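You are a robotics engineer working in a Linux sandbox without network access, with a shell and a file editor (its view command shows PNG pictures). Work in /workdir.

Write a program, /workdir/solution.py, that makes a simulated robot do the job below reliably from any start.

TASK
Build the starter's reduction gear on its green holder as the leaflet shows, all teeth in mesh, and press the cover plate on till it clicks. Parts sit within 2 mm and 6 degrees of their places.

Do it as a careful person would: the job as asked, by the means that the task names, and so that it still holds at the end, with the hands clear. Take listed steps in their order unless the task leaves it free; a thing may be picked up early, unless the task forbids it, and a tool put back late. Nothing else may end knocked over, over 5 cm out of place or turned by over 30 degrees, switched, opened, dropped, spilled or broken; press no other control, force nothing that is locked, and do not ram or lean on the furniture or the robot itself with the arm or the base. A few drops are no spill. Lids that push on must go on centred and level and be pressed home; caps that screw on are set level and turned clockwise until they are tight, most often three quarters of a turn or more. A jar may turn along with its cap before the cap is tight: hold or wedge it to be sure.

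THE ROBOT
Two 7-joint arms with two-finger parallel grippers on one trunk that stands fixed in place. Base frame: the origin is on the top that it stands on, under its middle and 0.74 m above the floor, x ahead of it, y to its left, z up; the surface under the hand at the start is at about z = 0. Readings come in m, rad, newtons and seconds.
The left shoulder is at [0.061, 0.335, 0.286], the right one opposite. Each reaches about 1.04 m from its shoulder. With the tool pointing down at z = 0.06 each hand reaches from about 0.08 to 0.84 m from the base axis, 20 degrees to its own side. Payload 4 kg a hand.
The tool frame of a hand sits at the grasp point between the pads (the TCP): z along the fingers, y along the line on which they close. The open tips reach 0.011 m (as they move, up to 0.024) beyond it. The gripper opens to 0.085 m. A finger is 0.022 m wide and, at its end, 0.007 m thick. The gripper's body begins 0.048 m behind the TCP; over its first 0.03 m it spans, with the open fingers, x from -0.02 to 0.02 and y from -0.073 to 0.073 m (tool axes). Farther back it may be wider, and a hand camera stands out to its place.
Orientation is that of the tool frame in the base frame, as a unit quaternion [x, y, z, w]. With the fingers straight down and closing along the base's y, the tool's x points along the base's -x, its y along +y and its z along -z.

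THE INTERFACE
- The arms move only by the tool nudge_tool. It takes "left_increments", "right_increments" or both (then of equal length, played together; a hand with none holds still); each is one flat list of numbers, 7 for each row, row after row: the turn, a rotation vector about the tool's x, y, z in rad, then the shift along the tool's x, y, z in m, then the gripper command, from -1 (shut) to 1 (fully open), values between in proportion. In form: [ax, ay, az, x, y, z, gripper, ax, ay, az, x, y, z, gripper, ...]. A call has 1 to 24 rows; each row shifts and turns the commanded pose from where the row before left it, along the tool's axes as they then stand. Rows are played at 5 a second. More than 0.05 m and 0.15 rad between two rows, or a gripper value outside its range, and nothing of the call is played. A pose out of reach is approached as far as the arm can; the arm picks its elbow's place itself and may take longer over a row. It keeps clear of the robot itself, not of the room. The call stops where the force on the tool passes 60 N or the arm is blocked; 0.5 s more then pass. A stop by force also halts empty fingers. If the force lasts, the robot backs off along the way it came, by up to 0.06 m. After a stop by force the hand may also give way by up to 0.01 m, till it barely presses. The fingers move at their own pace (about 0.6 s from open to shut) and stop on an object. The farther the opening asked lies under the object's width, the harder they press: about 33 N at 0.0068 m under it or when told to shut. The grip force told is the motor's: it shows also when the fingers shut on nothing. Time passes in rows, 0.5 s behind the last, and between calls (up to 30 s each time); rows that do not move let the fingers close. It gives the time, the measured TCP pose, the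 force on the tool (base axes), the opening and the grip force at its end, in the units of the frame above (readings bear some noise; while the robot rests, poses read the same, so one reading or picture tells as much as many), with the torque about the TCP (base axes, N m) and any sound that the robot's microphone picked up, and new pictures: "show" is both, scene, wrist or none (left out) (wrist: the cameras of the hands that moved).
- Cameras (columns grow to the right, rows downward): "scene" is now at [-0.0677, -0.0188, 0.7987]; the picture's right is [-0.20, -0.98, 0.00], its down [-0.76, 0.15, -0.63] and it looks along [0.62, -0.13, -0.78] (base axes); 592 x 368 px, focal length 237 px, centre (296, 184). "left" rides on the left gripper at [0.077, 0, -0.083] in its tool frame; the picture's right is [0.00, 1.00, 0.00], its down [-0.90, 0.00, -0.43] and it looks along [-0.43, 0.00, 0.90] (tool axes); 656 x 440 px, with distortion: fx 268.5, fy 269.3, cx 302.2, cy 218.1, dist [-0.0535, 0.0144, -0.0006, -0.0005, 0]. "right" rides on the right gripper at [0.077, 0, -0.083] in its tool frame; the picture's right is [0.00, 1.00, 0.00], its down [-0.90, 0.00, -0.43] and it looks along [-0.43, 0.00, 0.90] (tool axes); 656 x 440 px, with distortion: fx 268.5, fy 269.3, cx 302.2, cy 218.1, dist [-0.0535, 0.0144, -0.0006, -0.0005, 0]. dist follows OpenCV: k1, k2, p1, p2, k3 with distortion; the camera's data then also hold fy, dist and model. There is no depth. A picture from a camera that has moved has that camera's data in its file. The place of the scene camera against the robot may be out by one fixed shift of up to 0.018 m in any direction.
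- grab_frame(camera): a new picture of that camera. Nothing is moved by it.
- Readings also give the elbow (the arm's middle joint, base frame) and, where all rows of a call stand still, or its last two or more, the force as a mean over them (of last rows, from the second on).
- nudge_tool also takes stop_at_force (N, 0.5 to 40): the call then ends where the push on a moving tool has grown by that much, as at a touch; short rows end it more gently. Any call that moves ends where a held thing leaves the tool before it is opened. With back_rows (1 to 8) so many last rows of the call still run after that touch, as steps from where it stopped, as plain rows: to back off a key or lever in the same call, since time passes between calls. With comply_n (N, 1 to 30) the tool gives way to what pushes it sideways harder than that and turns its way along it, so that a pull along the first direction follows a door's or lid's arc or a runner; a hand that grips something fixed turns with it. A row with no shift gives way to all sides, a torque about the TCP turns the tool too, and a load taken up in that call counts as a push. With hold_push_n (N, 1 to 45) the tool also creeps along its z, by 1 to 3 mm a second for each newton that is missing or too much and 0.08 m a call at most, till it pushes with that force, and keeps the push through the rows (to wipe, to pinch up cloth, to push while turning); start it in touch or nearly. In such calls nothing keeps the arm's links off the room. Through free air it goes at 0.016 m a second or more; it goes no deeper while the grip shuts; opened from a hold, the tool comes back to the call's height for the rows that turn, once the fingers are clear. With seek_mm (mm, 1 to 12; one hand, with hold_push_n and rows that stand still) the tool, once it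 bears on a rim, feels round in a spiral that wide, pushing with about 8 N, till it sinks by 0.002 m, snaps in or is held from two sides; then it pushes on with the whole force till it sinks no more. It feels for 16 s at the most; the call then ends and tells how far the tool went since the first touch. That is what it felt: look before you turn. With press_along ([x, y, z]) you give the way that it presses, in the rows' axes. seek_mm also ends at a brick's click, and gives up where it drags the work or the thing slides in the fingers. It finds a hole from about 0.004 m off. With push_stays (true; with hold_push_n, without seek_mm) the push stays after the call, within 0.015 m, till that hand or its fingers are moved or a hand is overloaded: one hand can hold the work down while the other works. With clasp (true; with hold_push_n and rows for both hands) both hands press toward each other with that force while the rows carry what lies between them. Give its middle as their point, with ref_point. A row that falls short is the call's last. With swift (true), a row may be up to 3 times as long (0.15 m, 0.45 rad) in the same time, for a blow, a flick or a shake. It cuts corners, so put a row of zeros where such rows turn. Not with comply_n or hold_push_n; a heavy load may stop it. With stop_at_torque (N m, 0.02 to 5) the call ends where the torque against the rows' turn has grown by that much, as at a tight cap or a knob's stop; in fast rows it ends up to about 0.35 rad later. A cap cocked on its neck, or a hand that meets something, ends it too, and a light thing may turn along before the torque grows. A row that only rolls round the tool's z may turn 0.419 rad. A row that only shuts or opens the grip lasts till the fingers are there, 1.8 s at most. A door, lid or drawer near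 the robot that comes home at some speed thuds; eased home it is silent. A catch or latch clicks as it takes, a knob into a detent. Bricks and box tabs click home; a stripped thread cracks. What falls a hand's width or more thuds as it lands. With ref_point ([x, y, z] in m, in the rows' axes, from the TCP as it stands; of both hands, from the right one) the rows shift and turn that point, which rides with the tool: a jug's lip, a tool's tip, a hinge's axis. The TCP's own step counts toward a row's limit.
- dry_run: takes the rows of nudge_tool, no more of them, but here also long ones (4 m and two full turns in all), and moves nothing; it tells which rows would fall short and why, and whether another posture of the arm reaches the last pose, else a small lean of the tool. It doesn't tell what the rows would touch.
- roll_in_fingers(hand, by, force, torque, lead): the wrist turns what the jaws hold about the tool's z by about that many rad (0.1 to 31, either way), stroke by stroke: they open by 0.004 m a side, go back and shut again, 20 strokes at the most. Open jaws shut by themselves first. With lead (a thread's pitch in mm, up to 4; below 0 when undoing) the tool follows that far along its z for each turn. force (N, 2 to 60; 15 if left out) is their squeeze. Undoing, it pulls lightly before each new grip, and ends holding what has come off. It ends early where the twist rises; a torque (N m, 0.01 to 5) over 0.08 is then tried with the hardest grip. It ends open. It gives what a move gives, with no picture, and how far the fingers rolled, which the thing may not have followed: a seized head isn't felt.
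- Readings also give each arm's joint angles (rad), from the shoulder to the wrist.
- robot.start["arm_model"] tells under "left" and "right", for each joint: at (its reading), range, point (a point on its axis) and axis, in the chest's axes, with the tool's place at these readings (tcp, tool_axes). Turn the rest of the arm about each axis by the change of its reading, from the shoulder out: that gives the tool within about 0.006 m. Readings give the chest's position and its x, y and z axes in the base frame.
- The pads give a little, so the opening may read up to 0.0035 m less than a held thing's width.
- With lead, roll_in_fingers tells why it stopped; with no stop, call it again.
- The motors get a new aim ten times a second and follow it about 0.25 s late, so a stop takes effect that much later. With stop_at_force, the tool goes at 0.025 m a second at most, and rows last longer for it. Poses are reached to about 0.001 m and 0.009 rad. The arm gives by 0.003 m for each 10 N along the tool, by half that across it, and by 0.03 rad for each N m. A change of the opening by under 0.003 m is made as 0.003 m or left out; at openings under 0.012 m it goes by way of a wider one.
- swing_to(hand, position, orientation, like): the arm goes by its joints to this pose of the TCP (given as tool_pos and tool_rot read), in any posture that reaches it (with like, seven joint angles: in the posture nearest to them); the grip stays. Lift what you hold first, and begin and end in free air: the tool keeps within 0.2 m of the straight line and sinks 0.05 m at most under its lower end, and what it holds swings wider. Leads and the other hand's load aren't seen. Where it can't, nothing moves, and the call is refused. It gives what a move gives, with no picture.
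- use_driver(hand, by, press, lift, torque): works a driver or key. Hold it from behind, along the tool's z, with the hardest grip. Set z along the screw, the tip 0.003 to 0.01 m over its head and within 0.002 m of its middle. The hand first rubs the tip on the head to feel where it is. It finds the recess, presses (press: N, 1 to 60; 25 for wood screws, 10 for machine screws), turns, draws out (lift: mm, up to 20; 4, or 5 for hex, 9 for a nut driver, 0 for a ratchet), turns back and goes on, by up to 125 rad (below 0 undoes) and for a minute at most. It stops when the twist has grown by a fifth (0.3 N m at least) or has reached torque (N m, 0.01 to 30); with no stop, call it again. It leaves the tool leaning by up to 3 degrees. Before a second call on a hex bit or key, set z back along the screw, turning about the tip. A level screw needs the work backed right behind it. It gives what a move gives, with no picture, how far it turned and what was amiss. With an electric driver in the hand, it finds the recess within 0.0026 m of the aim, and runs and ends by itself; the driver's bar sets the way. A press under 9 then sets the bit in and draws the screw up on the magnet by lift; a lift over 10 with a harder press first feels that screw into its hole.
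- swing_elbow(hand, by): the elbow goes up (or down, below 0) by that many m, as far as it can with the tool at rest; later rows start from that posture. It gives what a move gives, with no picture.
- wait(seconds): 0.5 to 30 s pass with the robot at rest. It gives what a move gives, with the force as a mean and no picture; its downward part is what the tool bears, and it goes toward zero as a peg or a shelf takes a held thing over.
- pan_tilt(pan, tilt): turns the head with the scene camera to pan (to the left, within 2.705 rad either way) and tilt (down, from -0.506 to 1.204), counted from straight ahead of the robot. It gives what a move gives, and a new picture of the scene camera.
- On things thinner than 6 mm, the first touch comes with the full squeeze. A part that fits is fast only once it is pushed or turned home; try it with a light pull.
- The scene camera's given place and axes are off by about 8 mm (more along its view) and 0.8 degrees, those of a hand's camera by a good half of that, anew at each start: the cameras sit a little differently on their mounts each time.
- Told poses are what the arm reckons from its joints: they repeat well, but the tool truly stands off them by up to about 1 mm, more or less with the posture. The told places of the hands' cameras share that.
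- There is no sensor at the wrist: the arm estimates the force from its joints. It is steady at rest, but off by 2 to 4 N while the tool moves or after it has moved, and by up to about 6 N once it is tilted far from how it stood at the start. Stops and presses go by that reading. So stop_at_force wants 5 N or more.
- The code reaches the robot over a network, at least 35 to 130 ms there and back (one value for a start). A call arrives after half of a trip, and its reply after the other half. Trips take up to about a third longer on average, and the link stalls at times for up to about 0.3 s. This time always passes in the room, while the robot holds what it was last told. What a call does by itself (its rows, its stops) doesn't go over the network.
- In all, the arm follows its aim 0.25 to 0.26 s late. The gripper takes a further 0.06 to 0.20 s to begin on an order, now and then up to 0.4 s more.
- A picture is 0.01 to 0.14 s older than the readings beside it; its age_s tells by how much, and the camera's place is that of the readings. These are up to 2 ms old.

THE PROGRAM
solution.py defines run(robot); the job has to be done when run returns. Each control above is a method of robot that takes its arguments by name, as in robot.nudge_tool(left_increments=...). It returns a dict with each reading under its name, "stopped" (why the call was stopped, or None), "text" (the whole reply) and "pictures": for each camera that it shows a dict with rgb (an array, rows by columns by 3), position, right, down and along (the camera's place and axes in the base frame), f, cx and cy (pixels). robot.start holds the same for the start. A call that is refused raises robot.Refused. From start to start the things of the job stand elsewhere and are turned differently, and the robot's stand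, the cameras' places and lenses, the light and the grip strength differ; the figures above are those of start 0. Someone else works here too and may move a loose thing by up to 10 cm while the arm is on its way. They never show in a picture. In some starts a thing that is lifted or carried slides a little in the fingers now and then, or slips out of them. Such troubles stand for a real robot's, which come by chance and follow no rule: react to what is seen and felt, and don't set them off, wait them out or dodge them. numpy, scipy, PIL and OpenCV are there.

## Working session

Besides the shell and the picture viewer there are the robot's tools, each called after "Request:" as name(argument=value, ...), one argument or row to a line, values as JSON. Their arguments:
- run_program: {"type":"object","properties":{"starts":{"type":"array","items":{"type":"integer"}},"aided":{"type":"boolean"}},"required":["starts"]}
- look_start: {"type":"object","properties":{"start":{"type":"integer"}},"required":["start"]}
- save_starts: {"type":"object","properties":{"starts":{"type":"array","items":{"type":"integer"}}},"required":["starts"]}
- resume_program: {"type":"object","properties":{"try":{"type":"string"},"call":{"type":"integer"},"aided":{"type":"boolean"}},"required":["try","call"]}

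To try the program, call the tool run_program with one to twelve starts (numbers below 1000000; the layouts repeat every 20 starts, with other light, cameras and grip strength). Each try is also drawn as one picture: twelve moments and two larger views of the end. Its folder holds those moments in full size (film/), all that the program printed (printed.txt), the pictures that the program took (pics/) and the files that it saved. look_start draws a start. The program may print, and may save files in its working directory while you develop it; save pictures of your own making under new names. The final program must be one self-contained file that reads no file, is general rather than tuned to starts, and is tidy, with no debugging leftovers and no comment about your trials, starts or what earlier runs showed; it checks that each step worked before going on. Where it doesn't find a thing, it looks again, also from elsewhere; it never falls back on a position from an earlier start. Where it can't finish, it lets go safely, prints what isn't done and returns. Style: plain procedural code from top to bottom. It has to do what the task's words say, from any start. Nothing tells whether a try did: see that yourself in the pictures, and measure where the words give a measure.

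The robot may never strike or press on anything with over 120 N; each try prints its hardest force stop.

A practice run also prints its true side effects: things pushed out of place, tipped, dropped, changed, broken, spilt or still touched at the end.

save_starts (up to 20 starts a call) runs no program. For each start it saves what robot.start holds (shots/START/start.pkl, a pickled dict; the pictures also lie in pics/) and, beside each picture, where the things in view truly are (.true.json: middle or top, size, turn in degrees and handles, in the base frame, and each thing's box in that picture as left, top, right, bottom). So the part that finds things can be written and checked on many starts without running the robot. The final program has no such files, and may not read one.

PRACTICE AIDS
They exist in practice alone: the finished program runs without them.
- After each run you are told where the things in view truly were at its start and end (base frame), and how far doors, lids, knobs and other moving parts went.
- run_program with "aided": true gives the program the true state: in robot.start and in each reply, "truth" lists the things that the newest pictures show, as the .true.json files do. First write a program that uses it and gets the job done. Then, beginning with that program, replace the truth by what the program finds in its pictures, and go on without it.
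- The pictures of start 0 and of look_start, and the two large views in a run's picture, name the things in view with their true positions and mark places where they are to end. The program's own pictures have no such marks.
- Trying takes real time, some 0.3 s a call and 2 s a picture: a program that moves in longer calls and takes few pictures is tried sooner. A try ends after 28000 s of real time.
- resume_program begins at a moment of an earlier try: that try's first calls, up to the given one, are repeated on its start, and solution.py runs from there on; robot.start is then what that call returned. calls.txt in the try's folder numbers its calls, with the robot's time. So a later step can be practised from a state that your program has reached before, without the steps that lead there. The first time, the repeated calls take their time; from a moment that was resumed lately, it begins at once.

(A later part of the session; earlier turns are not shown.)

```bash
cd /workdir; cat src/30_vision.py src/35_room.py src/40_holder.py src/45_search.py
```

```text
# ---------------------------------------------------------------- pictures

def picture(camera):
    """The newest picture of a camera, with the place from which it was taken."""
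    view = dict(state['reply']['pictures'][camera], camera=camera)
    u, _, v = np.linalg.svd(np.stack([view['right'], view['down'], view['along']], axis=1))
    view['told'] = u @ v
    view['tones'] = cv2.GaussianBlur(16 * np.sqrt(view['rgb'].astype(np.float32) + 8), (0, 0), 0.6)
    if camera == 'scene':
        view.update(eye=np.array(view['position']) * 1000, axes=view['told'], fy=view['f'], dist=np.zeros(5),
                    clear=np.ones(view['rgb'].shape[:2], np.uint8))
        return view
    view.update(tool=measured(camera), width=opening(camera))
    return tinted(masked(mounted(view, state['mount'].get(camera))))


def mounted(view, mount):
    """The view with the camera's mount (a shift from the grasp point and a small turn) applied."""
    if mount is None:
        mount = np.r_[(np.array(view['position']) * 1000 - view['tool'][:3]) @ view['told'], 0, 0, 0]
    return dict(view, mount=mount, eye=view['tool'][:3] + view['told'] @ mount[:3],
                axes=view['told'] @ Rotation.from_rotvec(mount[3:]).as_matrix())


def project(view, points):
    q = (points - view['eye']) @ view['axes']
    depth = np.maximum(q[..., 2], 0.45 * np.linalg.norm(q, axis=-1))
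    x, y = q[..., 0] / depth, q[..., 1] / depth
    k1, k2, p1, p2, k3 = view['dist']
    r2 = x * x + y * y
    scale = 1 + r2 * (k1 + r2 * (k2 + r2 * k3))
    return np.stack([view['cx'] + view['f'] * (x * scale + 2 * p1 * x * y + p2 * (r2 + 2 * x * x)),
                     view['cy'] + view['fy'] * (y * scale + p1 * (r2 + 2 * y * y) + 2 * p2 * x * y)], axis=-1)


def in_base(outline, tool):
    turn = axes_of(tool)
    return np.c_[outline[:, :3] @ turn.T + tool[:3], outline[:, 3:] @ turn.T]


def masked(view):
    """Marks the pixels that the hand's own fingers, and what they hold, leave clear."""
    tip, half = tip_reach(view['width']), view['width'] / 2
    blocks = [[(x, side * y, z) for x in (-wide, wide) for y, z in corners] for side in (-1, 1) for wide, corners in (
        (11.5, [(half, tip + 0.5), (half + 8, tip + 0.5), (half, tip - 38), (half + 13, tip - 38)]),
        (20, [(half, tip - 39), (half + 28, tip - 39), (73, -70), (8, -70)]))]
    blocks.append([(x, y, z) for x in (-25, 25) for y in (-38, 38) for z in (-48, -75)])
    clear = np.ones(view['rgb'].shape[:2], np.uint8)
    for block in blocks:
        pixels = project(view, np.array(block) @ axes_of(view['tool']).T + view['tool'][:3])
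        cv2.fillConvexPoly(clear, cv2.convexHull(np.round(pixels).astype(np.int32)), 0)
    open_view = clear.copy()
    if state.get('held'):
        pixels = project(view, moved(load_points(), frame(view['tool'])))
        cv2.fillConvexPoly(clear, cv2.convexHull(np.round(pixels).astype(np.int32)), 0)
    return dict(view, clear=clear, past_fingers=open_view)


def sample(image, pixels, how=cv2.INTER_LINEAR):
    pixels = np.asarray(pixels, np.float32)
    if pixels.ndim == 2:
        return sample(image, pixels[None], how)[0]
    return cv2.remap(image, pixels[..., 0], pixels[..., 1], how)


def find_edges(view, outline, reach):
    """For each point of the outline: the nearby edge in the picture, its normal, and how distinct it is."""
    pixels = project(view, outline[:, :3])
    along = project(view, outline[:, :3] + 0.1 * outline[:, 3:]) - pixels
    along /= np.linalg.norm(along, axis=1, keepdims=True) + 1e-9
    normal = along[:, ::-1] * [1, -1]
    steps = np.arange(-reach - 0.75, reach + 0.8, 0.25)
    across = pixels[:, None] + steps[:, None] * normal[:, None]
    profile = sum(sample(view['tones'], across + shift * along[:, None], cv2.INTER_CUBIC) for shift in (-0.8, 0, 0.8))
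    slope = np.linalg.norm(profile[:, 4:] - profile[:, :-4], axis=2) / 3
    steps = steps[3:-3]
    peaks = (slope[:, 1:-1] >= slope[:, 2:]) & (slope[:, 1:-1] > slope[:, :-2])
    best = np.argmax(peaks * slope[:, 1:-1] * np.exp(-(steps / reach) ** 2), axis=1)
    each = np.arange(len(best))
    a, b, c = (slope[each, best + k] for k in range(3))
    offset = steps[best] + 0.25 * np.clip(0.5 * (a - c) / np.minimum(a - 2 * b + c, -1e-6), -1, 1)
    seen = sample(view['clear'], across[:, [0, -1]], cv2.INTER_NEAREST).min(axis=1) > 0
    return pixels + offset[:, None] * normal, normal, seen * peaks[each, best] * np.clip(b / 12, 0, 1), seen


def fit(scene, guess, spread, reaches=(3, 2, 1.5, 1.5)):
    """Adjusts the numbers till the outlines of scene(numbers), pairs of view and outline, lie on edges.

    The spread says how far each number may be from its guess. Gives the numbers, and the share of
    the outlines in sight that found its edges.
    """
    guess, spread = np.array(guess, float), np.array(spread, float)
    shift = np.zeros(len(guess))

    def misses(shift):
        pairs = scene(guess + shift * spread)
        return np.concatenate([np.sum((project(view, outline[:, :3]) - pixels) * normal, axis=1)
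                               for (view, outline), (pixels, normal, _, _) in zip(pairs, found)])

    def softened(shift):
        miss = 4 * weights * misses(shift) / reach
        return np.r_[reach / 4 * np.sign(miss) * np.sqrt(np.log1p(miss * miss)), 0.3 * shift]

    for reach in reaches:
        found = [find_edges(view, outline, reach) for view, outline in scene(guess + shift * spread)]
        weights = np.concatenate([edges[2] for edges in found])
        shift = least_squares(softened, shift, max_nfev=6).x
    in_sight = sum(edges[3].sum() for edges in found)
    return guess + shift * spread, np.sum(weights * np.exp(-misses(shift) ** 2)) / max(in_sight, 0.3 * len(weights))


def overhead(view, centre, half, z, cell, layer='tones'):
    """The level z of the picture as seen from above (x along the rows), and how well each cell is seen."""
    steps = np.arange(-half, half + cell / 2, cell)
    x, y = np.meshgrid(centre[0] + steps, centre[1] + steps, indexing='ij')
    points = np.stack([x, y, np.full_like(x, z)], axis=-1)
    pixels = project(view, points)
    steep = (view['eye'][2] - z) / np.linalg.norm(points - view['eye'], axis=-1)
    ahead = (points - view['eye']) @ view['axes'][:, 2] > 0.5 * np.linalg.norm(points - view['eye'], axis=-1)
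    seen = sample(cv2.erode(view['clear'], np.ones((7, 7), np.uint8), borderValue=0), pixels, cv2.INTER_NEAREST)
    return sample(view[layer], pixels), (seen * ahead * np.maximum(steep - 0.55, 0)).astype(np.float32), points


def tinted(view):
    """Adds each pixel's warmth, greenness and lightness, counted from those of the table about it."""
    red, green, blue = np.moveaxis(2 * np.log(view['tones']), -1, 0)
    tints = np.stack([red - blue, green - (red + blue) / 2, green], axis=-1)
    image, weight, _ = overhead(dict(view, tints=tints), view['eye'], 250, 0, 6, 'tints')
    table = image[(weight > 0) & (image[..., 0] > 0.15) & (image[..., 0] < 0.72) & (image[..., 1] < 0.1)]
    tints -= np.median(table, axis=0) if len(table) else np.float32([0.43, 0.03, 10.4])
    coarse = tints[::4, ::4]
    bare = (np.abs(coarse) < [0.17, 0.04, 0.5]).all(axis=2).astype(np.float32)
    drift = cv2.GaussianBlur(coarse * bare[..., None], (0, 0), 12) / (cv2.GaussianBlur(bare, (0, 0), 12) + 0.03)[..., None]
    return dict(view, tints=tints - cv2.resize(drift, tints.shape[1::-1]))


def grain(image):
    """Edges as vectors that turn twice as fast as the edge does, of length 1 where it is distinct."""
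    gx, gy = (cv2.Sobel(image, cv2.CV_32F, *order, scale=0.125) for order in ((0, 1), (1, 0)))
    xx, yy, xy = (gx * gx).sum(axis=2), (gy * gy).sum(axis=2), (gx * gy).sum(axis=2)
    return np.stack([xx - yy, 2 * xy], axis=-1) / (xx + yy + 25)[..., None]


def stencil(outline, cell):
    """The outline drawn on cells, in three layers: the two of its grain, and the plain count."""
    half = math.ceil(np.abs(outline[:, :2]).max() / cell) + 2
    kernel = np.zeros((2 * half + 1, 2 * half + 1, 3), np.float32)
    where = np.round(outline[:, :2] / cell).astype(int) + half
    tx, ty = outline[:, 3], outline[:, 4]
    np.add.at(kernel, (where[:, 0], where[:, 1]), np.c_[ty * ty - tx * tx, -2 * tx * ty, np.ones(len(outline))])
    return kernel / len(outline)


def match(views, outlines, centre, half, cell):
    """How well the best of the outlines, all on one level, fits at each cell round the centre, and which that is."""
    total = weights = 0
    for view in views:
        image, weight, points = overhead(view, centre, half, outlines[0][0, 2], cell)
        total, weights = total + grain(image) * weight[..., None], weights + weight
    field = total / np.maximum(weights, 0.05)[..., None]
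    scores = [sum(cv2.filter2D(field[..., k], -1, kernel[..., k], borderType=cv2.BORDER_CONSTANT) for k in range(2))
              for kernel in (stencil(outline, cell) for outline in outlines)]
    return np.max(scores, axis=0), np.argmax(scores, axis=0), points


def peak(score):
    return np.unravel_index(np.argmax(score), score.shape)


def best_cells(score, apart, least, count):
    score = score + 0.01 * cv2.blur(score, (5, 5))
    top = score >= cv2.dilate(score, np.ones((2 * apart + 1, 2 * apart + 1), np.uint8))
    cells = np.argwhere(top & (score > least))
    return [tuple(cell) for cell in cells[np.argsort(-score[tuple(cells.T)])[:count]]]


# ---------------------------------------------------------------- keeping clear of things

def surface(thing):
    return moved(BODY[thing['form']['kind']], frame(thing['place']) @ frame(thing['form']['origin']))


def obstacles(but=None):
    fixed = [moved(BODY[name], frame(state[at])) for name, at in
             (('holder', 'holder'), ('wall', 'holder'), ('leaflet', 'leaflet'), ('block', 'block')) if at in state]
    things = [surface(thing) for thing in state['loose'] + built_things() if thing is not but]
    return np.vstack([BODY['robot'], *fixed, *things])


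def hand_points(q, width):
    corners = [(box[i, 0], box[j, 1], box[k, 2]) for box in gripper_boxes(width) for i, j, k in np.ndindex(2, 2, 2)]
    return np.array(corners) @ axes_of(q).T + q[:3]


def room(poses, width, points, load=None, enough=0):
    """The least gap between the points and the hand, with the points of its load, at any of the poses."""
    boxes = gripper_boxes(width)
    if load is not None:
        load = load @ FINGERS_DOWN
        boxes = np.concatenate([boxes, [[load.min(axis=0), load.max(axis=0)]]])
    least = 100.0
    for q in poses:
        near = (points[np.linalg.norm(points[:, :2] - q[:2], axis=1) < 150 + 330 * np.hypot(*q[4:])] - q[:3]) @ axes_of(q)
        gaps = np.maximum(np.maximum(boxes[:, :1] - near, near - boxes[:, 1:]), 0)
        over_table = hand_points(q, width)[:, 2].min() - state['holder'][2]
        least = min(least, np.linalg.norm(gaps, axis=2).min(initial=100), 10 * (over_table - 1))
        if least < enough:
            break
    return least


def load_points():
    """The held part's surface in the hand's axes, or None."""
    return state['held'] and surface(state['held'])


def wound(hand, q):
    return np.r_[q[:3], nearest(q[3], middle_yaw(hand, q)), q[4:]]


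def strain(hand, q):
    """How awkward the pose is for the arm: 0 in the middle of its range, 10 or more beyond it."""
    wrist = q[:3] - 310 * axes_of(q)[:, 2]
    stretch = np.linalg.norm(wrist - np.r_[SHOULDER[hand], 286])
    twist = abs(q[3] - middle_yaw(hand, q))
    if not 225 < stretch < 740 or twist > 3.0:
        return 10.0
    return max(0, 300 - stretch) / 40 + max(0, stretch - 600) / 60 + 2 * max(0, twist - 1.9) + 0.05 * twist


def way_to(hand, goal, height=SKY, then=(), but=None):
    """A free way to the goal at that height: straight, by the holder, or after a step toward the holder. Or None.

    The arm has to reach all of it, and from there the further poses.
    """
    if strain(hand, goal) >= 10:
        return None
    start, points = state['aim'][hand], obstacles(but)
    leave, arrive = (np.r_[state['holder'][:2], max(height, start[2], goal[2]), q[3:]] for q in (start, goal))
    for way in (route(hand, start, goal, height), route(hand, start, leave, SKY) + route(hand, arrive, goal, height),
                [start] + route(hand, start + pose(*(0.25 * (leave - start)[:2]), 0), goal, height)):
        free = room(stations(way[0], way[1:], 30, 0.3), state['width'][hand], points, load_points()) >= 1
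        if free and reachable(hand, way + list(then)):
            return way
    return None


def go(hand, goal, height=SKY, then=(), but=None, show='none'):
    """Takes the hand to the goal if there is a way, and tells whether it came there."""
    ease_arm(hand)
    way = way_to(hand, goal, height, then, but)
    return way is not None and move(hand, way, show=show)


def park(hand):
    """Swings the arm as far to its own side as there is room, and tells whether it is out of the way."""
    for turn in np.arange(1.3, -0.9, -0.3):
        for radius, z in ((390, 210), (330, 210), (280, 330)):
            xy = SHOULDER[hand] + polar(radius, state['holder'][3] + SIDE[hand] * turn)
            if go(hand, pose(*xy, z, middle_yaw(hand, xy) - SIDE[hand] * 1.2), z):
                return True
    return False


def take_turn(hand):
    """Tells whether this arm may work, after getting the other one out of its way."""
    if state['at work'] != hand and park(OTHER[hand]):
        state['at work'] = hand
    return state['at work'] == hand


# ---------------------------------------------------------------- the holder and the cameras' mounts

def spot_holder(view, centre, half):
    """The holder's place (x, y, z, yaw, pitch, roll) in one picture, and how sure that is."""
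    image, weight, points = overhead(view, centre, half, 30, 4)
    green = (image[..., 1] - image[..., 0] > 0.06 * image[..., 1]) & (image[..., 1] > image[..., 2]) & (weight > 0)
    amount = cv2.GaussianBlur(green.astype(np.float32), (0, 0), 9)
    if amount.max() < 0.45:
        return None, 0.0
    score, _, points = match([view], [np.vstack([arc(30, 62, 90), arc(17, 62, 50)])], points[peak(amount)], 90, 1.5)
    near, yaws = points[peak(score)], np.arange(0, TURN, 0.04)
    score, best, points = match([view], [turned(oblong(-50, 75, 60, 6, 60, 2), yaw) for yaw in yaws], near, 120, 1.5)
    cell = peak(score * (np.linalg.norm(points[..., :2] - near[:2], axis=-1) < 5))
    return fit(lambda place: [(view, placed(HOLDER, place))], [*points[cell][:2], 0, yaws[best[cell]], 0, 0],
               [5, 5, 5, 0.05, 0.01, 0.01], (5, 3, 2, 1.5))


def calibrate(hand, views):
    """Finds how the hand's camera sits, from pictures of the holder and of the hand's own fingers."""
    spotted = [(view, *spot_holder(view, state['holder'], 120)) for view in views]
    spotted = [(view, project(view, placed(HOLDER, place)[:, :3])) for view, place, sure in spotted if sure > 0.5]
    if len(spotted) < 4:
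        return False
    guess = np.r_[np.mean([view['mount'] for view, _ in spotted], axis=0), state['holder'][:4]]
    spread = np.array([6, 6, 6, 0.012, 0.012, 0.012, 30, 30, 2, 0.1])

    def misses(shift):
        numbers = guess + shift * spread
        points = placed(HOLDER, numbers[6:])[:, :3]
        return np.concatenate([0.2 * (project(mounted(view, numbers[:6]), points) - pixels).ravel()
                               for view, pixels in spotted] + [shift])

    def scene(numbers, fingers):
        pairs, outline = [], placed(HOLDER, numbers[6:])
        for view, _ in spotted:
            view = mounted(view, numbers[:6])
            pairs.append((view, outline))
            if fingers:
                pairs.append((dict(view, clear=np.ones_like(view['clear'])), in_base(FINGERS, view['tool'])))
        return pairs

    numbers = guess + least_squares(misses, np.zeros(10), loss='soft_l1').x * spread
    numbers, _ = fit(lambda numbers: scene(numbers, False), numbers, spread * [1, 1, 1, 1, 1, 1, 1, 1, 0.01, 1])
    numbers, sure = fit(lambda numbers: scene(numbers, True), numbers, spread, (4, 3, 2, 1.5))
    if sure < 0.5:
        return False
    state['mount'][hand], state['holder seen by'][hand] = numbers[:6], numbers[6:]
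    return True


# ---------------------------------------------------------------- finding things in pictures

def hidden(view, points):
    """Which of the points lie low down behind the block or the gear, as the view sees them."""
    def sight_line_at(z):
        return points + (view['eye'] - points) * (z - points[..., 2:]) / (view['eye'][2] - points[..., 2:])

    behind = np.linalg.norm(sight_line_at(75)[..., :2] - state['holder'][:2], axis=-1) < 45
    if 'block' in state:
        behind |= (np.abs(moved(sight_line_at(63), np.linalg.inv(frame(state['block'])))[..., :2]) < (68, 33)).all(axis=-1)
    return behind & (points[..., 2] < 50)


def tint_shares(views, tints, centre, half, z, cell):
    """For each cell of the level round the centre: how much the views agree that it has each of the tints."""
    total = weights = 0
    for view in views:
        masks = np.dstack([cv2.inRange(view['tints'], *tint) for tint in tints]).astype(np.float32) / 255
        image, weight, points = overhead(dict(view, masks=masks), centre, half, z, cell, 'masks')
        weight = (weight * np.float32([1, 0.2])[hidden(view, points).astype(int)]) ** 2
        total, weights = total + np.moveaxis(np.atleast_3d(image), 2, 0) * weight, weights + weight
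    return total / np.maximum(weights, 0.002), points


def along(share, outline, cell):
    return cv2.filter2D(share, -1, stencil(outline, cell)[..., 2], borderType=cv2.BORDER_CONSTANT)


def find_leaflet(views):
    """Notes the middle of the leaflet's foot: a long line with white behind it and none before it."""
    (share,), points = tint_shares(views, [GREY], by_holder(190, 0), 340, 0, 2.5)
    near = np.linalg.norm(points[..., :2] - by_holder(190, 0), axis=-1) < 120
    best = 0.5
    for yaw in state['holder'][3] + np.arange(-0.2, 0.2, 0.02):
        behind, before = (along(share, turned(edge((x, -210, 0), (x, 210, 0), 200), yaw), 2.5) for x in (4, -4))
        score = (behind - before) * near
        if score.max() > best:
            best, state['leaflet'] = score.max(), np.r_[points[peak(score)], yaw]


def find_block(views):
    """Notes the place of the wooden block that holds the sun gear."""
    yaws, centre = np.arange(0, TURN / 2, 0.04), by_holder(-80, 0)
    score, best, points = match(views, [turned(BLOCK, yaw) for yaw in yaws], centre, 500, 2)
    (wood,), _ = tint_shares(views, [WOOD], centre, 500, 63, 2)
    score = score * (along(wood, arc(22, 0, 60), 2) > 0.5)
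    if score.max() > 0.42:
        state['block'] = np.r_[points[peak(score)][:2], 0, yaws[best[peak(score)]]]


def seen_from(name, xy):
    """The spot in the axes of the holder, the block or the leaflet."""
    return moved(np.r_[xy[:2], 0], np.linalg.inv(frame(state[name])))[:2]


def ground(shape, xy):
    """The height of what the form would rest on at this spot, or None if it could not be there."""
    (x, y), (behind, beside) = seen_from('holder', xy), seen_from('leaflet', xy)
    on_block = 'block' in state and (np.abs(seen_from('block', xy)) < (65, 30)).all()
    on_tower, on_bolt = math.hypot(x, y) < 34, math.hypot(abs(x - 12.5) - 50.5, abs(y) - 48) < 10
    if on_tower or on_bolt or behind > (0 if abs(beside) < 230 else 150):
        return None
    if shape is STANDING['sun']:
        return 0 if np.linalg.norm(state.get('block', xy)[:2] - xy) < 160 else None
    if on_block and shape['around'] < 30:
        return 63
    return 6 if -50 < x < 75 and abs(y) < 60 else 0


def patches(shape, views, centre, half):
    """Spots where the form's tint lies on bare ground as it would on the part, each with how much so."""
    cell, spots = 1.5 if half < 200 else 2.0, []
    face, around = np.vstack([arc(radius, 0, 90) for radius in shape['face']]), arc(shape['around'], 0, 90)
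    levels = [(0, centre, half)]
    if 'block' in state and shape['kind'] in state['may lie']:
        levels.append((63, state['block'], 100))
    for rise, middle, wide in levels:
        (share, wood, green), points = tint_shares(views, [shape['tint'], WOOD, GREEN], middle, wide, shape['level'] + rise, cell)
        score = (along(share, face, cell) - along(share, around, cell)) * np.minimum(2 * along(wood + green, around, cell), 1)
        for spot in best_cells(score, round(min(shape['around'], 30) / cell), 0.3, 80):
            height = ground(shape, points[spot][:2])
            if height is not None and abs(height - rise) < 10:
                spots.append((score[spot], np.r_[points[spot][:2], height]))
    return sorted(spots, key=lambda spot: -spot[0])[:10]


def stands_out(thing, view):
    """How much of a narrow band round the thing's silhouette shows bare ground."""
    body = np.zeros_like(view['clear'])
    cv2.fillConvexPoly(body, cv2.convexHull(np.round(project(view, surface(thing))).astype(np.int32)), 1)
    band = (cv2.dilate(body, np.ones((9, 9))) > cv2.dilate(body, np.ones((3, 3)))) & (view['clear'] > 0)
    bare = cv2.inRange(view['tints'], *WOOD) | cv2.inRange(view['tints'], *GREEN)
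    return np.count_nonzero(bare[band]) / max(1, band.sum())


def sharpest(views, point):
    """The view that shows the point best, or None."""
    seeing = [view for view in views if overhead(view, point, 12, point[2], 12)[1].min() > 0]
    about = point + arc(10, 0, 6)[:, :3]
    return min(seeing, default=None, key=lambda view: view['eye'][2] + 2 * np.linalg.norm(view['eye'][:2] - point[:2])
               + 600 * hidden(view, about).mean())


def flattened(outline, view, near, level):
    """The outline, if it stood near that spot, as the view throws it on the level."""
    scale = (view['eye'][2] - level) / (view['eye'][2] - outline[:, 2:3])
    under = view['eye'][:2] - near[:2]
    return np.c_[under + (outline[:, :2] - under) * scale, np.full(len(outline), level), outline[:, 3:]]


def refine(shape, views, place):
    """The form's place, fitted to the views, and how well it fits. It counts as upright unless it clearly leans."""
    def scene(place):
        return [(view, placed(shape['outline'], place)) for view in views]

    if shape['tilt']:
        place, sure = fit(scene, place, [3, 3, 1, 0.1, shape['tilt'], shape['tilt']])
        if np.hypot(*place[4:]) > 0.08:
            return place, sure
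        top = moved(np.array([0, 0, shape['level']]), frame(place))
        place = pose(*top[:2], floor_of(views[0]['camera']), place[3])
    return fit(scene, place, [3, 3, 0.2 + 8 * shape['tilt'], 0.1 * bool(shape['period']), 0, 0])


def pin_down(shape, view, near):
    """The thing of this form that fits best close to a spot, with how sure that is."""
    floor, size = floor_of(view['camera']) + near[2], np.abs(shape['outline'][:, :2]).max()
    cell, slack = min(max(size / 40, 0.5), 1.3), 4 + size / 2
    yaws = np.arange(0, shape['period'] or 0.01, min(0.12, 2 * cell / size))
    outlines = [flattened(placed(shape['outline'], [0, 0, floor, yaw]), view, near, shape['level'] + floor) for yaw in yaws]
    score, best, points = match([view], outlines, near, 1.2 * size + slack, cell)
    score = score * (np.linalg.norm(points[..., :2] - near[:2], axis=-1) < slack)
    found = []
    for spot in best_cells(score, 1, 0.7 * score.max() - 0.01, 3):
        place, sure = refine(shape, [view], pose(*points[spot][:2], floor, yaws[best[spot]]))
        if shape['around'] < 30 and size < 30:
            sure *= stands_out({'form': shape, 'place': place}, view)
        found.append({'form': shape, 'place': place, 'sure': sure})
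    return max(found, key=lambda thing: thing['sure'])


def search(kind, views, centre, half):
    """The things of this kind that the views show round the centre, the surest first."""
    found, wanted = [], PARTS[kind]['count'] - built(kind)
    others = [thing for thing in state['loose'] if thing['form']['kind'] != kind and thing['sure'] > 0.7]
    for shape in FORMS:
        sought = shape is STANDING[kind] or shape['kind'] == kind and kind in state['may lie']
        for share, near in patches(shape, views, centre, half) if sought else ():
            view = sharpest(views, near + [0, 0, shape['level']])
            if view and sum(thing['sure'] > 0.84 for thing in found) < wanted:
                thing = pin_down(shape, view, near)
                thing['sure'] *= min(1, share / 0.75) ** 0.5 * (1 if shape is STANDING[kind] else 0.9)
                found += [] if listed(thing, others) else [thing]
    found.sort(key=lambda thing: -thing['sure'])
    return [thing for k, thing in enumerate(found) if thing['sure'] > 0.45 and not listed(thing, found[:k])]


def listed(thing, things):
    """Whether one of the things takes up this one's spot."""
    return any(np.linalg.norm(np.vstack([surface(other), other['place'][:3]])[:, :2] - thing['place'][:2], axis=1).min() < 8
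               for other in things)


def shows_slot(view, place):
    """Whether a damper, seen from above, is darker in its middle than at its two ends."""
    light = [sample(view['tints'], project(view, placed(edge((-2, y, 14), (2, y, 14), 5), place)[:, :3]))[:, 2].mean()
             for y in (-6, -1.5, 0, 1.5, 6)]
    return min(light[0], light[4]) - min(light[1:4]) > 0.11


def tooth_angle(view, place):
    """The direction of one of a planet's 18 teeth."""
    circles = np.stack([placed(arc(radius, 11.5, 180), np.r_[place[:3], 0])[:, :3] for radius in (10.4, 10.9, 11.4)])
    shade = sample(view['tones'], project(view, circles), cv2.INTER_CUBIC)[..., 2].mean(axis=0)
    return np.angle(np.sum(shade * np.exp(18j * (np.arange(180) + 0.5) * TURN / 180))) / 18
```

```bash
cd /workdir; cat src/47_askew.py src/50_survey.py
```

```text
# ---------------------------------------------------------------- finding a part that lies askew

def middle(kind):
    return np.array([0, 0, (BODY[kind][:, 2].min() + BODY[kind][:, 2].max()) / 2])


def extent(kind):
    return float(np.linalg.norm(BODY[kind] - middle(kind), axis=1).max())


@functools.cache
def aspects(kind, count=200):
    """Directions all round the part, and the outline about its middle that it shows to each of them."""
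    solid, step = SOLID[kind], extent(kind) / 14
    heights, bearings = np.linspace(-0.995, 0.995, count), 2.4 * np.arange(count)
    ways = np.array([(*polar(math.sqrt(1 - z * z), bearing), z) for z, bearing in zip(heights, bearings)])
    edges, outlines = sharp_edges(solid, step), []
    for way, bearing in zip(ways, bearings):
        lines = [edges]
        for piece in (piece for piece in solid if piece['round']):
            (_, _, low), (radius, _, high) = piece['corners']
            lines += [placed(edge((*xy, low), (*xy, high), math.ceil((high - low) / step)), piece['place'])
                      for xy in (polar(radius, bearing + TURN / 4), polar(radius, bearing - TURN / 4))]
        lines = np.vstack(lines)
        lines = lines[~inside(solid, lines[:, None, :3] + np.arange(0.5, 28)[:, None] * step * way).any(axis=1)]
        outlines.append(lines[np.linspace(0, len(lines) - 1, 96).astype(int)])
    return ways, np.array(outlines) - np.r_[middle(kind), 0, 0, 0]


def outlines_in(view, kind, centres, turns, every=1):
    """What the part shows to the view with its middle at each of the centres, turned so: points and directions."""
    (ways, outlines), back = aspects(kind), turns.inv().as_matrix()
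    outline = outlines[:, ::every][np.argmax(turns.inv().apply(view['eye'] - centres) @ ways.T, axis=1)]
    return outline[..., :3] @ back, outline[..., 3:] @ back


def agreement(kind, views, fields, centres, turns, every):
    """For each of these places of the part: how well its edges follow the views' grain and keep to likely pixels."""
    total = 0
    for thing in (thing for thing in built_things() if thing['form']['kind'] == kind):
        total = total - 9 * (np.linalg.norm(centres - thing['place'][:3] - middle(kind), axis=1) < 6)
    for view, field in zip(views, fields):
        points, directions = outlines_in(view, kind, centres, turns, every)
        pixels = project(view, points + centres[:, None])
        u, v = np.moveaxis(project(view, points + centres[:, None] + 0.2 * directions) - pixels, -1, 0)
        first, second, likely = np.moveaxis(sample(field, pixels), -1, 0)
        length = np.hypot(u, v) + 1e-6
        edges = np.sum((first * (u * u - v * v) - second * 2 * u * v) / length, axis=1) / length.sum(axis=1)
        total = total + edges + 0.5 * likely.mean(axis=1)
    return total / len(views)


def any_side(kind):
    """The part's tint, lit or in shade."""
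    return {'bush': BROWN, 'cover': YELLOW}.get(kind, METAL)


def marked(view, kind, before=None):
    """Marks the pixels that may show such a part: they have its tint, and have changed since the picture before."""
    likely = cv2.inRange(view['tints'], *any_side(kind)) / np.float32(255)
    if before:
        level = moved(arc(45, 85, 12)[:, :3], frame(state['holder']))
        warp, _ = cv2.findHomography(project(before, level), project(view, level))
        old = cv2.warpPerspective(before['tones'], warp, likely.shape[::-1])
        change = cv2.GaussianBlur(np.log((view['tones'] + 1) / (old + 1)), (0, 0), 1.2)
        change -= np.median(overhead(dict(view, change=change), state['holder'], 45, 85, 2, 'change')[0], axis=(0, 1))
        likely *= np.clip(10 * np.linalg.norm(change, axis=2) - 0.6, 0, 1)
    return dict(view, likely=cv2.dilate(cv2.GaussianBlur(likely, (0, 0), 1), np.ones((5, 5))) * view['clear'])


def locate(kind, views, spot, half, feet):
    """The part, in any attitude, that the marked views show best near the spot, its foot between the two heights.

    Many places are drawn by lot; the best of them are jolted about ever more finely, and weeded out.
    """
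    random, size = np.random.default_rng(len(state['misses'])), extent(kind)
    turns = Rotation.from_quat(random.normal(size=(30000, 4)))
    below = ((BODY[kind][::7] - middle(kind)) @ turns.as_matrix()[:, 2].T).min(axis=0)
    centres = np.c_[spot[:2] + random.uniform(-half, half, (len(turns), 2)), random.uniform(*feet, len(turns)) - below]
    for slack, kept in zip(np.geomspace(size / 4, 0.25, 14), np.geomspace(1500, 12, 14).astype(int)):
        fields, every = [], 3 if kept > 100 else 1
        for view in views:
            blur = 0.8 * slack * view['f'] / np.linalg.norm(view['eye'] - centres[0])
            field = np.dstack([grain(view['tones']) * (1 + blur / 2), view['clear']]) * view['likely'][..., None]
            fields.append(cv2.GaussianBlur(field, (0, 0), blur))
        best = np.argsort(-agreement(kind, views, fields, centres, turns, every))[:kept]
        tries = 2000 * every // kept
        jolts = random.normal(size=(kept * tries, 6)) * random.uniform(0.2, 1.2, (kept * tries, 1)) * slack
        jolts[::tries] = 0
        centres = centres[best.repeat(tries)] + jolts[:, :3]
        turns = Rotation.from_rotvec(jolts[:, 3:] * 1.3 / size) * turns[best.repeat(tries)]
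        scores = agreement(kind, views, fields, centres, turns, every).reshape(kept, tries)
        best = scores.argmax(axis=1) + tries * np.arange(kept)
        centres, turns, scores = centres[best], turns[best], scores.max(axis=1)
    best = [np.argmax(scores)]
    outlines = [np.hstack([half[0] for half in outlines_in(view, kind, centres[best], turns[best])]) for view in views]
    place, sure = fit(lambda place: [(view, placed(outline, place)) for view, outline in zip(views, outlines)],
                      [*centres[best][0], 0, 0, 0], [1, 1, 1.5, *[1.5 / size] * 3], (2, 1.5, 1.5))
    own = frame(place) @ frame([0, 0, 0, *turns[best].as_euler('ZYX')[0]]) @ frame(-middle(kind))
    own[2, 3] += 0.7  # rounded edges make a part look smaller, and so lower, than it is
    return askew(kind, own, sure * min(1, scores.max()))


def askew(kind, own, sure):
    """The thing whose own axes lie so, in a form made for the occasion."""
    if kind in ('bush', 'planet') and own[2, 2] < 0:
        own = own @ frame([0, 0, 12, 0, 0, TURN / 2])
    place = pose(*moved(middle(kind), own)[:2], state['holder'][2])
    origin, grips = np.linalg.inv(frame(place)) @ own, []
    for points, way, width in PINCHES[kind]:
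        points, way = moved(points, origin), origin[:3, :3] @ way
        top = np.average(points, axis=0, weights=np.exp(points[:, 2]))
        grips += [(*top, math.atan2(-x, y), width, math.asin(z)) for x, y, z in (way, -way) if abs(z) < 0.72]
    return {'form': {'kind': kind, 'grips': grips, 'origin': place_of(origin)}, 'place': place, 'sure': sure}


def strangers(kind, views, centre, half):
    """Spots round the centre where something that is not listed has about the tint and the size of such a part."""
    size, shape = extent(kind), STANDING[kind]
    (share, wood), points = tint_shares(views, [any_side(kind), WOOD], centre, half, size / 3, 2.5)
    score = cv2.GaussianBlur(share, (0, 0), size / 6) * np.minimum(2 * along(wood, arc(size + 10, 0, 90), 2.5), 1)
    things = [{'form': shape, 'place': points[cell], 'sure': 0.6 + score[cell] / 2}
              for cell in best_cells(score, round(size / 4), 0.2, 40)]
    things = [thing for thing in things if ground(shape, thing['place']) is not None and not listed(thing, state['loose'])
              and np.linalg.norm(thing['place'][:2]) > 60 and promise(thing) > 0.3]
    return [thing['place'] for thing in sorted(things, key=promise, reverse=True)[:3]]


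# ---------------------------------------------------------------- looking about

def by_holder(x, y):
    return moved(np.array([x, y, 0]), frame(state['holder']))[:2]


def holder_for(hand):
    """The holder's place as this hand reckons it."""
    return state['holder seen by'].get(hand, state['holder'])


def floor_of(hand):
    return holder_for(hand)[2]


def camera_over(xy, z, yaw):
    """The pose at this height that brings the hand's camera right over the point."""
    return pose(*(xy[:2] + polar(77, yaw)), z, yaw)


def look(hand, q, height=SKY):
    """The picture that the hand's camera takes at the pose, or None if it doesn't get there."""
    return picture(hand) if go(hand, q, height, show='wrist') else None


def look_down(hand, xy, yaw, z=SKY, back=0):
    """A picture of the spot from as nearly above it as the hand can; best at this yaw, and this far back."""
    for more, up in ((0, 0), (50, 0), (-30, 70), (100, 40), (160, 90)):
        for turn in (0, 0.5, -0.5, 1.1, -1.1, 1.8, -1.8, 2.6, -2.6):
            q = wound(hand, camera_over(xy[:2] - polar(back + more, yaw + turn), z + up, yaw + turn))
            view = strain(hand, q) < 2.2 and room([q], OPEN, BODY['robot']) > 40 and look(hand, q, z)
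            if view:
                return view
    return None


def look_round(hand, spot, z):
    """Pictures of the spot from three sides."""
    state['width'][hand] = OPEN
    yaw = state['aim'][hand][3]
    aside = yaw + math.copysign(1.6, middle_yaw(hand, spot) - yaw)
    views = [look_down(hand, spot, yaw, z, 28), look_down(hand, spot, yaw, z, 75), look_down(hand, spot, aside, z, 55)]
    return [view for view in views if view]


def find_holder():
    """Looks for the holder in the pictures at hand, then with the head turned this way and that."""
    views = [picture(camera) for camera in state['reply']['pictures']]
    for pan in (0.0, 0.6, -0.6, None):
        place, sure = max((spot_holder(view, (320, 0), 400) for view in views), key=lambda found: found[1])
        if sure > 0.5:
            state['holder'] = np.r_[place[:2], 0, nearest(place[3], 0)]
            state['leaflet'] = np.r_[by_holder(150, 0), state['holder'][2:]]
            return True
        if pan is not None:
            state['reply'] = state['robot'].pan_tilt(pan=pan, tilt=1.0)
            views = [picture('scene')]
    return False


def survey(hand, wide):
    """Pictures all round the holder and of the hand's side of the table. The first also show the camera's mount."""
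    side, middle, views = SIDE[hand], middle_yaw(hand, state['holder']), []
    if not take_turn(hand):
        return []
    state['width'][hand] = OPEN
    for turn, z, back in ((-2.3, 265, 30), (-1.5, 140, 0), (-0.8, 265, -30), (0.0, 140, 60), (0.8, 265, 30),
                          (1.6, 140, 0), (2.3, 265, -30)):
        yaw = middle + side * turn
        views.append(look(hand, camera_over(state['holder'][:2] - polar(back, yaw), z, yaw)))
    if hand not in state['mount'] and calibrate(hand, [view for view in views if view]):
        state['holder'] = state['holder seen by'][hand]
    for q in (pose(190, side * 90, 265, side * 2.6), pose(340, side * 330, 265, side * 2.7),
              camera_over(by_holder(40, side * 280), 265, state['holder'][3] + side * TURN / 4)):
        views.append(look(hand, wound(hand, q), 265))
    for x, y in ((30, 480), (30, 680), (-200, 680)) if wide else ():
        views.append(look_down(hand, by_holder(x, side * y), state['aim'][hand][3], 300))
    return [mounted(view, state['mount'][hand]) for view in views if view and hand in state['mount']]


def take_stock(wide=False):
    """Looks over the table and lists the loose things on it."""
    views = [view for hand in sorted(HANDS, key=lambda hand: hand != state['at work']) for view in survey(hand, wide)]
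    if not views:
        return
    find_leaflet(views)
    find_block(views)
    state['loose'], centre, half = [], by_holder(-80, 0), 800 if wide else 500
    for kind in sorted(dict.fromkeys(missing()), key=lambda kind: PARTS[kind]['count'] + (kind == 'damper')):
        note(search(kind, views, centre, half), missing().count(kind) + 1)
    state['suspects'] = strangers(missing()[0], views, centre, half)


def look_about(kind, spot):
    """Lists the things of this kind that two high pictures show round the spot."""
    hand = state['at work']
    state['width'][hand] = OPEN
    state['may lie'].add(kind)
    views = [look_down(hand, spot, middle_yaw(hand, spot) + turn, 240, 40) for turn in (-TURN / 4, TURN / 4)]
    views = [view for view in views if view]
    if views:
        note(search(kind, views, spot, 260), 2)
        state['suspects'] = strangers(kind, views, spot, 260)


def note(things, most):
    """Adds the most promising of the things to the list."""
    new = [thing for thing in things if promise(thing) > 0.3 and not listed(thing, state['loose'])]
    state['loose'] += sorted(new, key=promise, reverse=True)[:most]


def promise(thing):
    """How likely the thing is one of the gear's parts, which lie about its holder, and is to be had."""
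    away = np.linalg.norm(thing['place'][:2] - state['holder'][:2])
    misses = sum(kind == thing['form']['kind'] and np.linalg.norm(spot[:2] - thing['place'][:2]) < 15
                 for kind, spot in state['misses'])
    return thing['sure'] - away / 2500 - np.clip((away - 420) / 400, 0, 0.2) - 0.15 * misses


def built(kind):
    return state['built'].count(kind)


def missing():
    return [kind for kind, part in PARTS.items() for _ in range(part['count'] - built(kind))]
```

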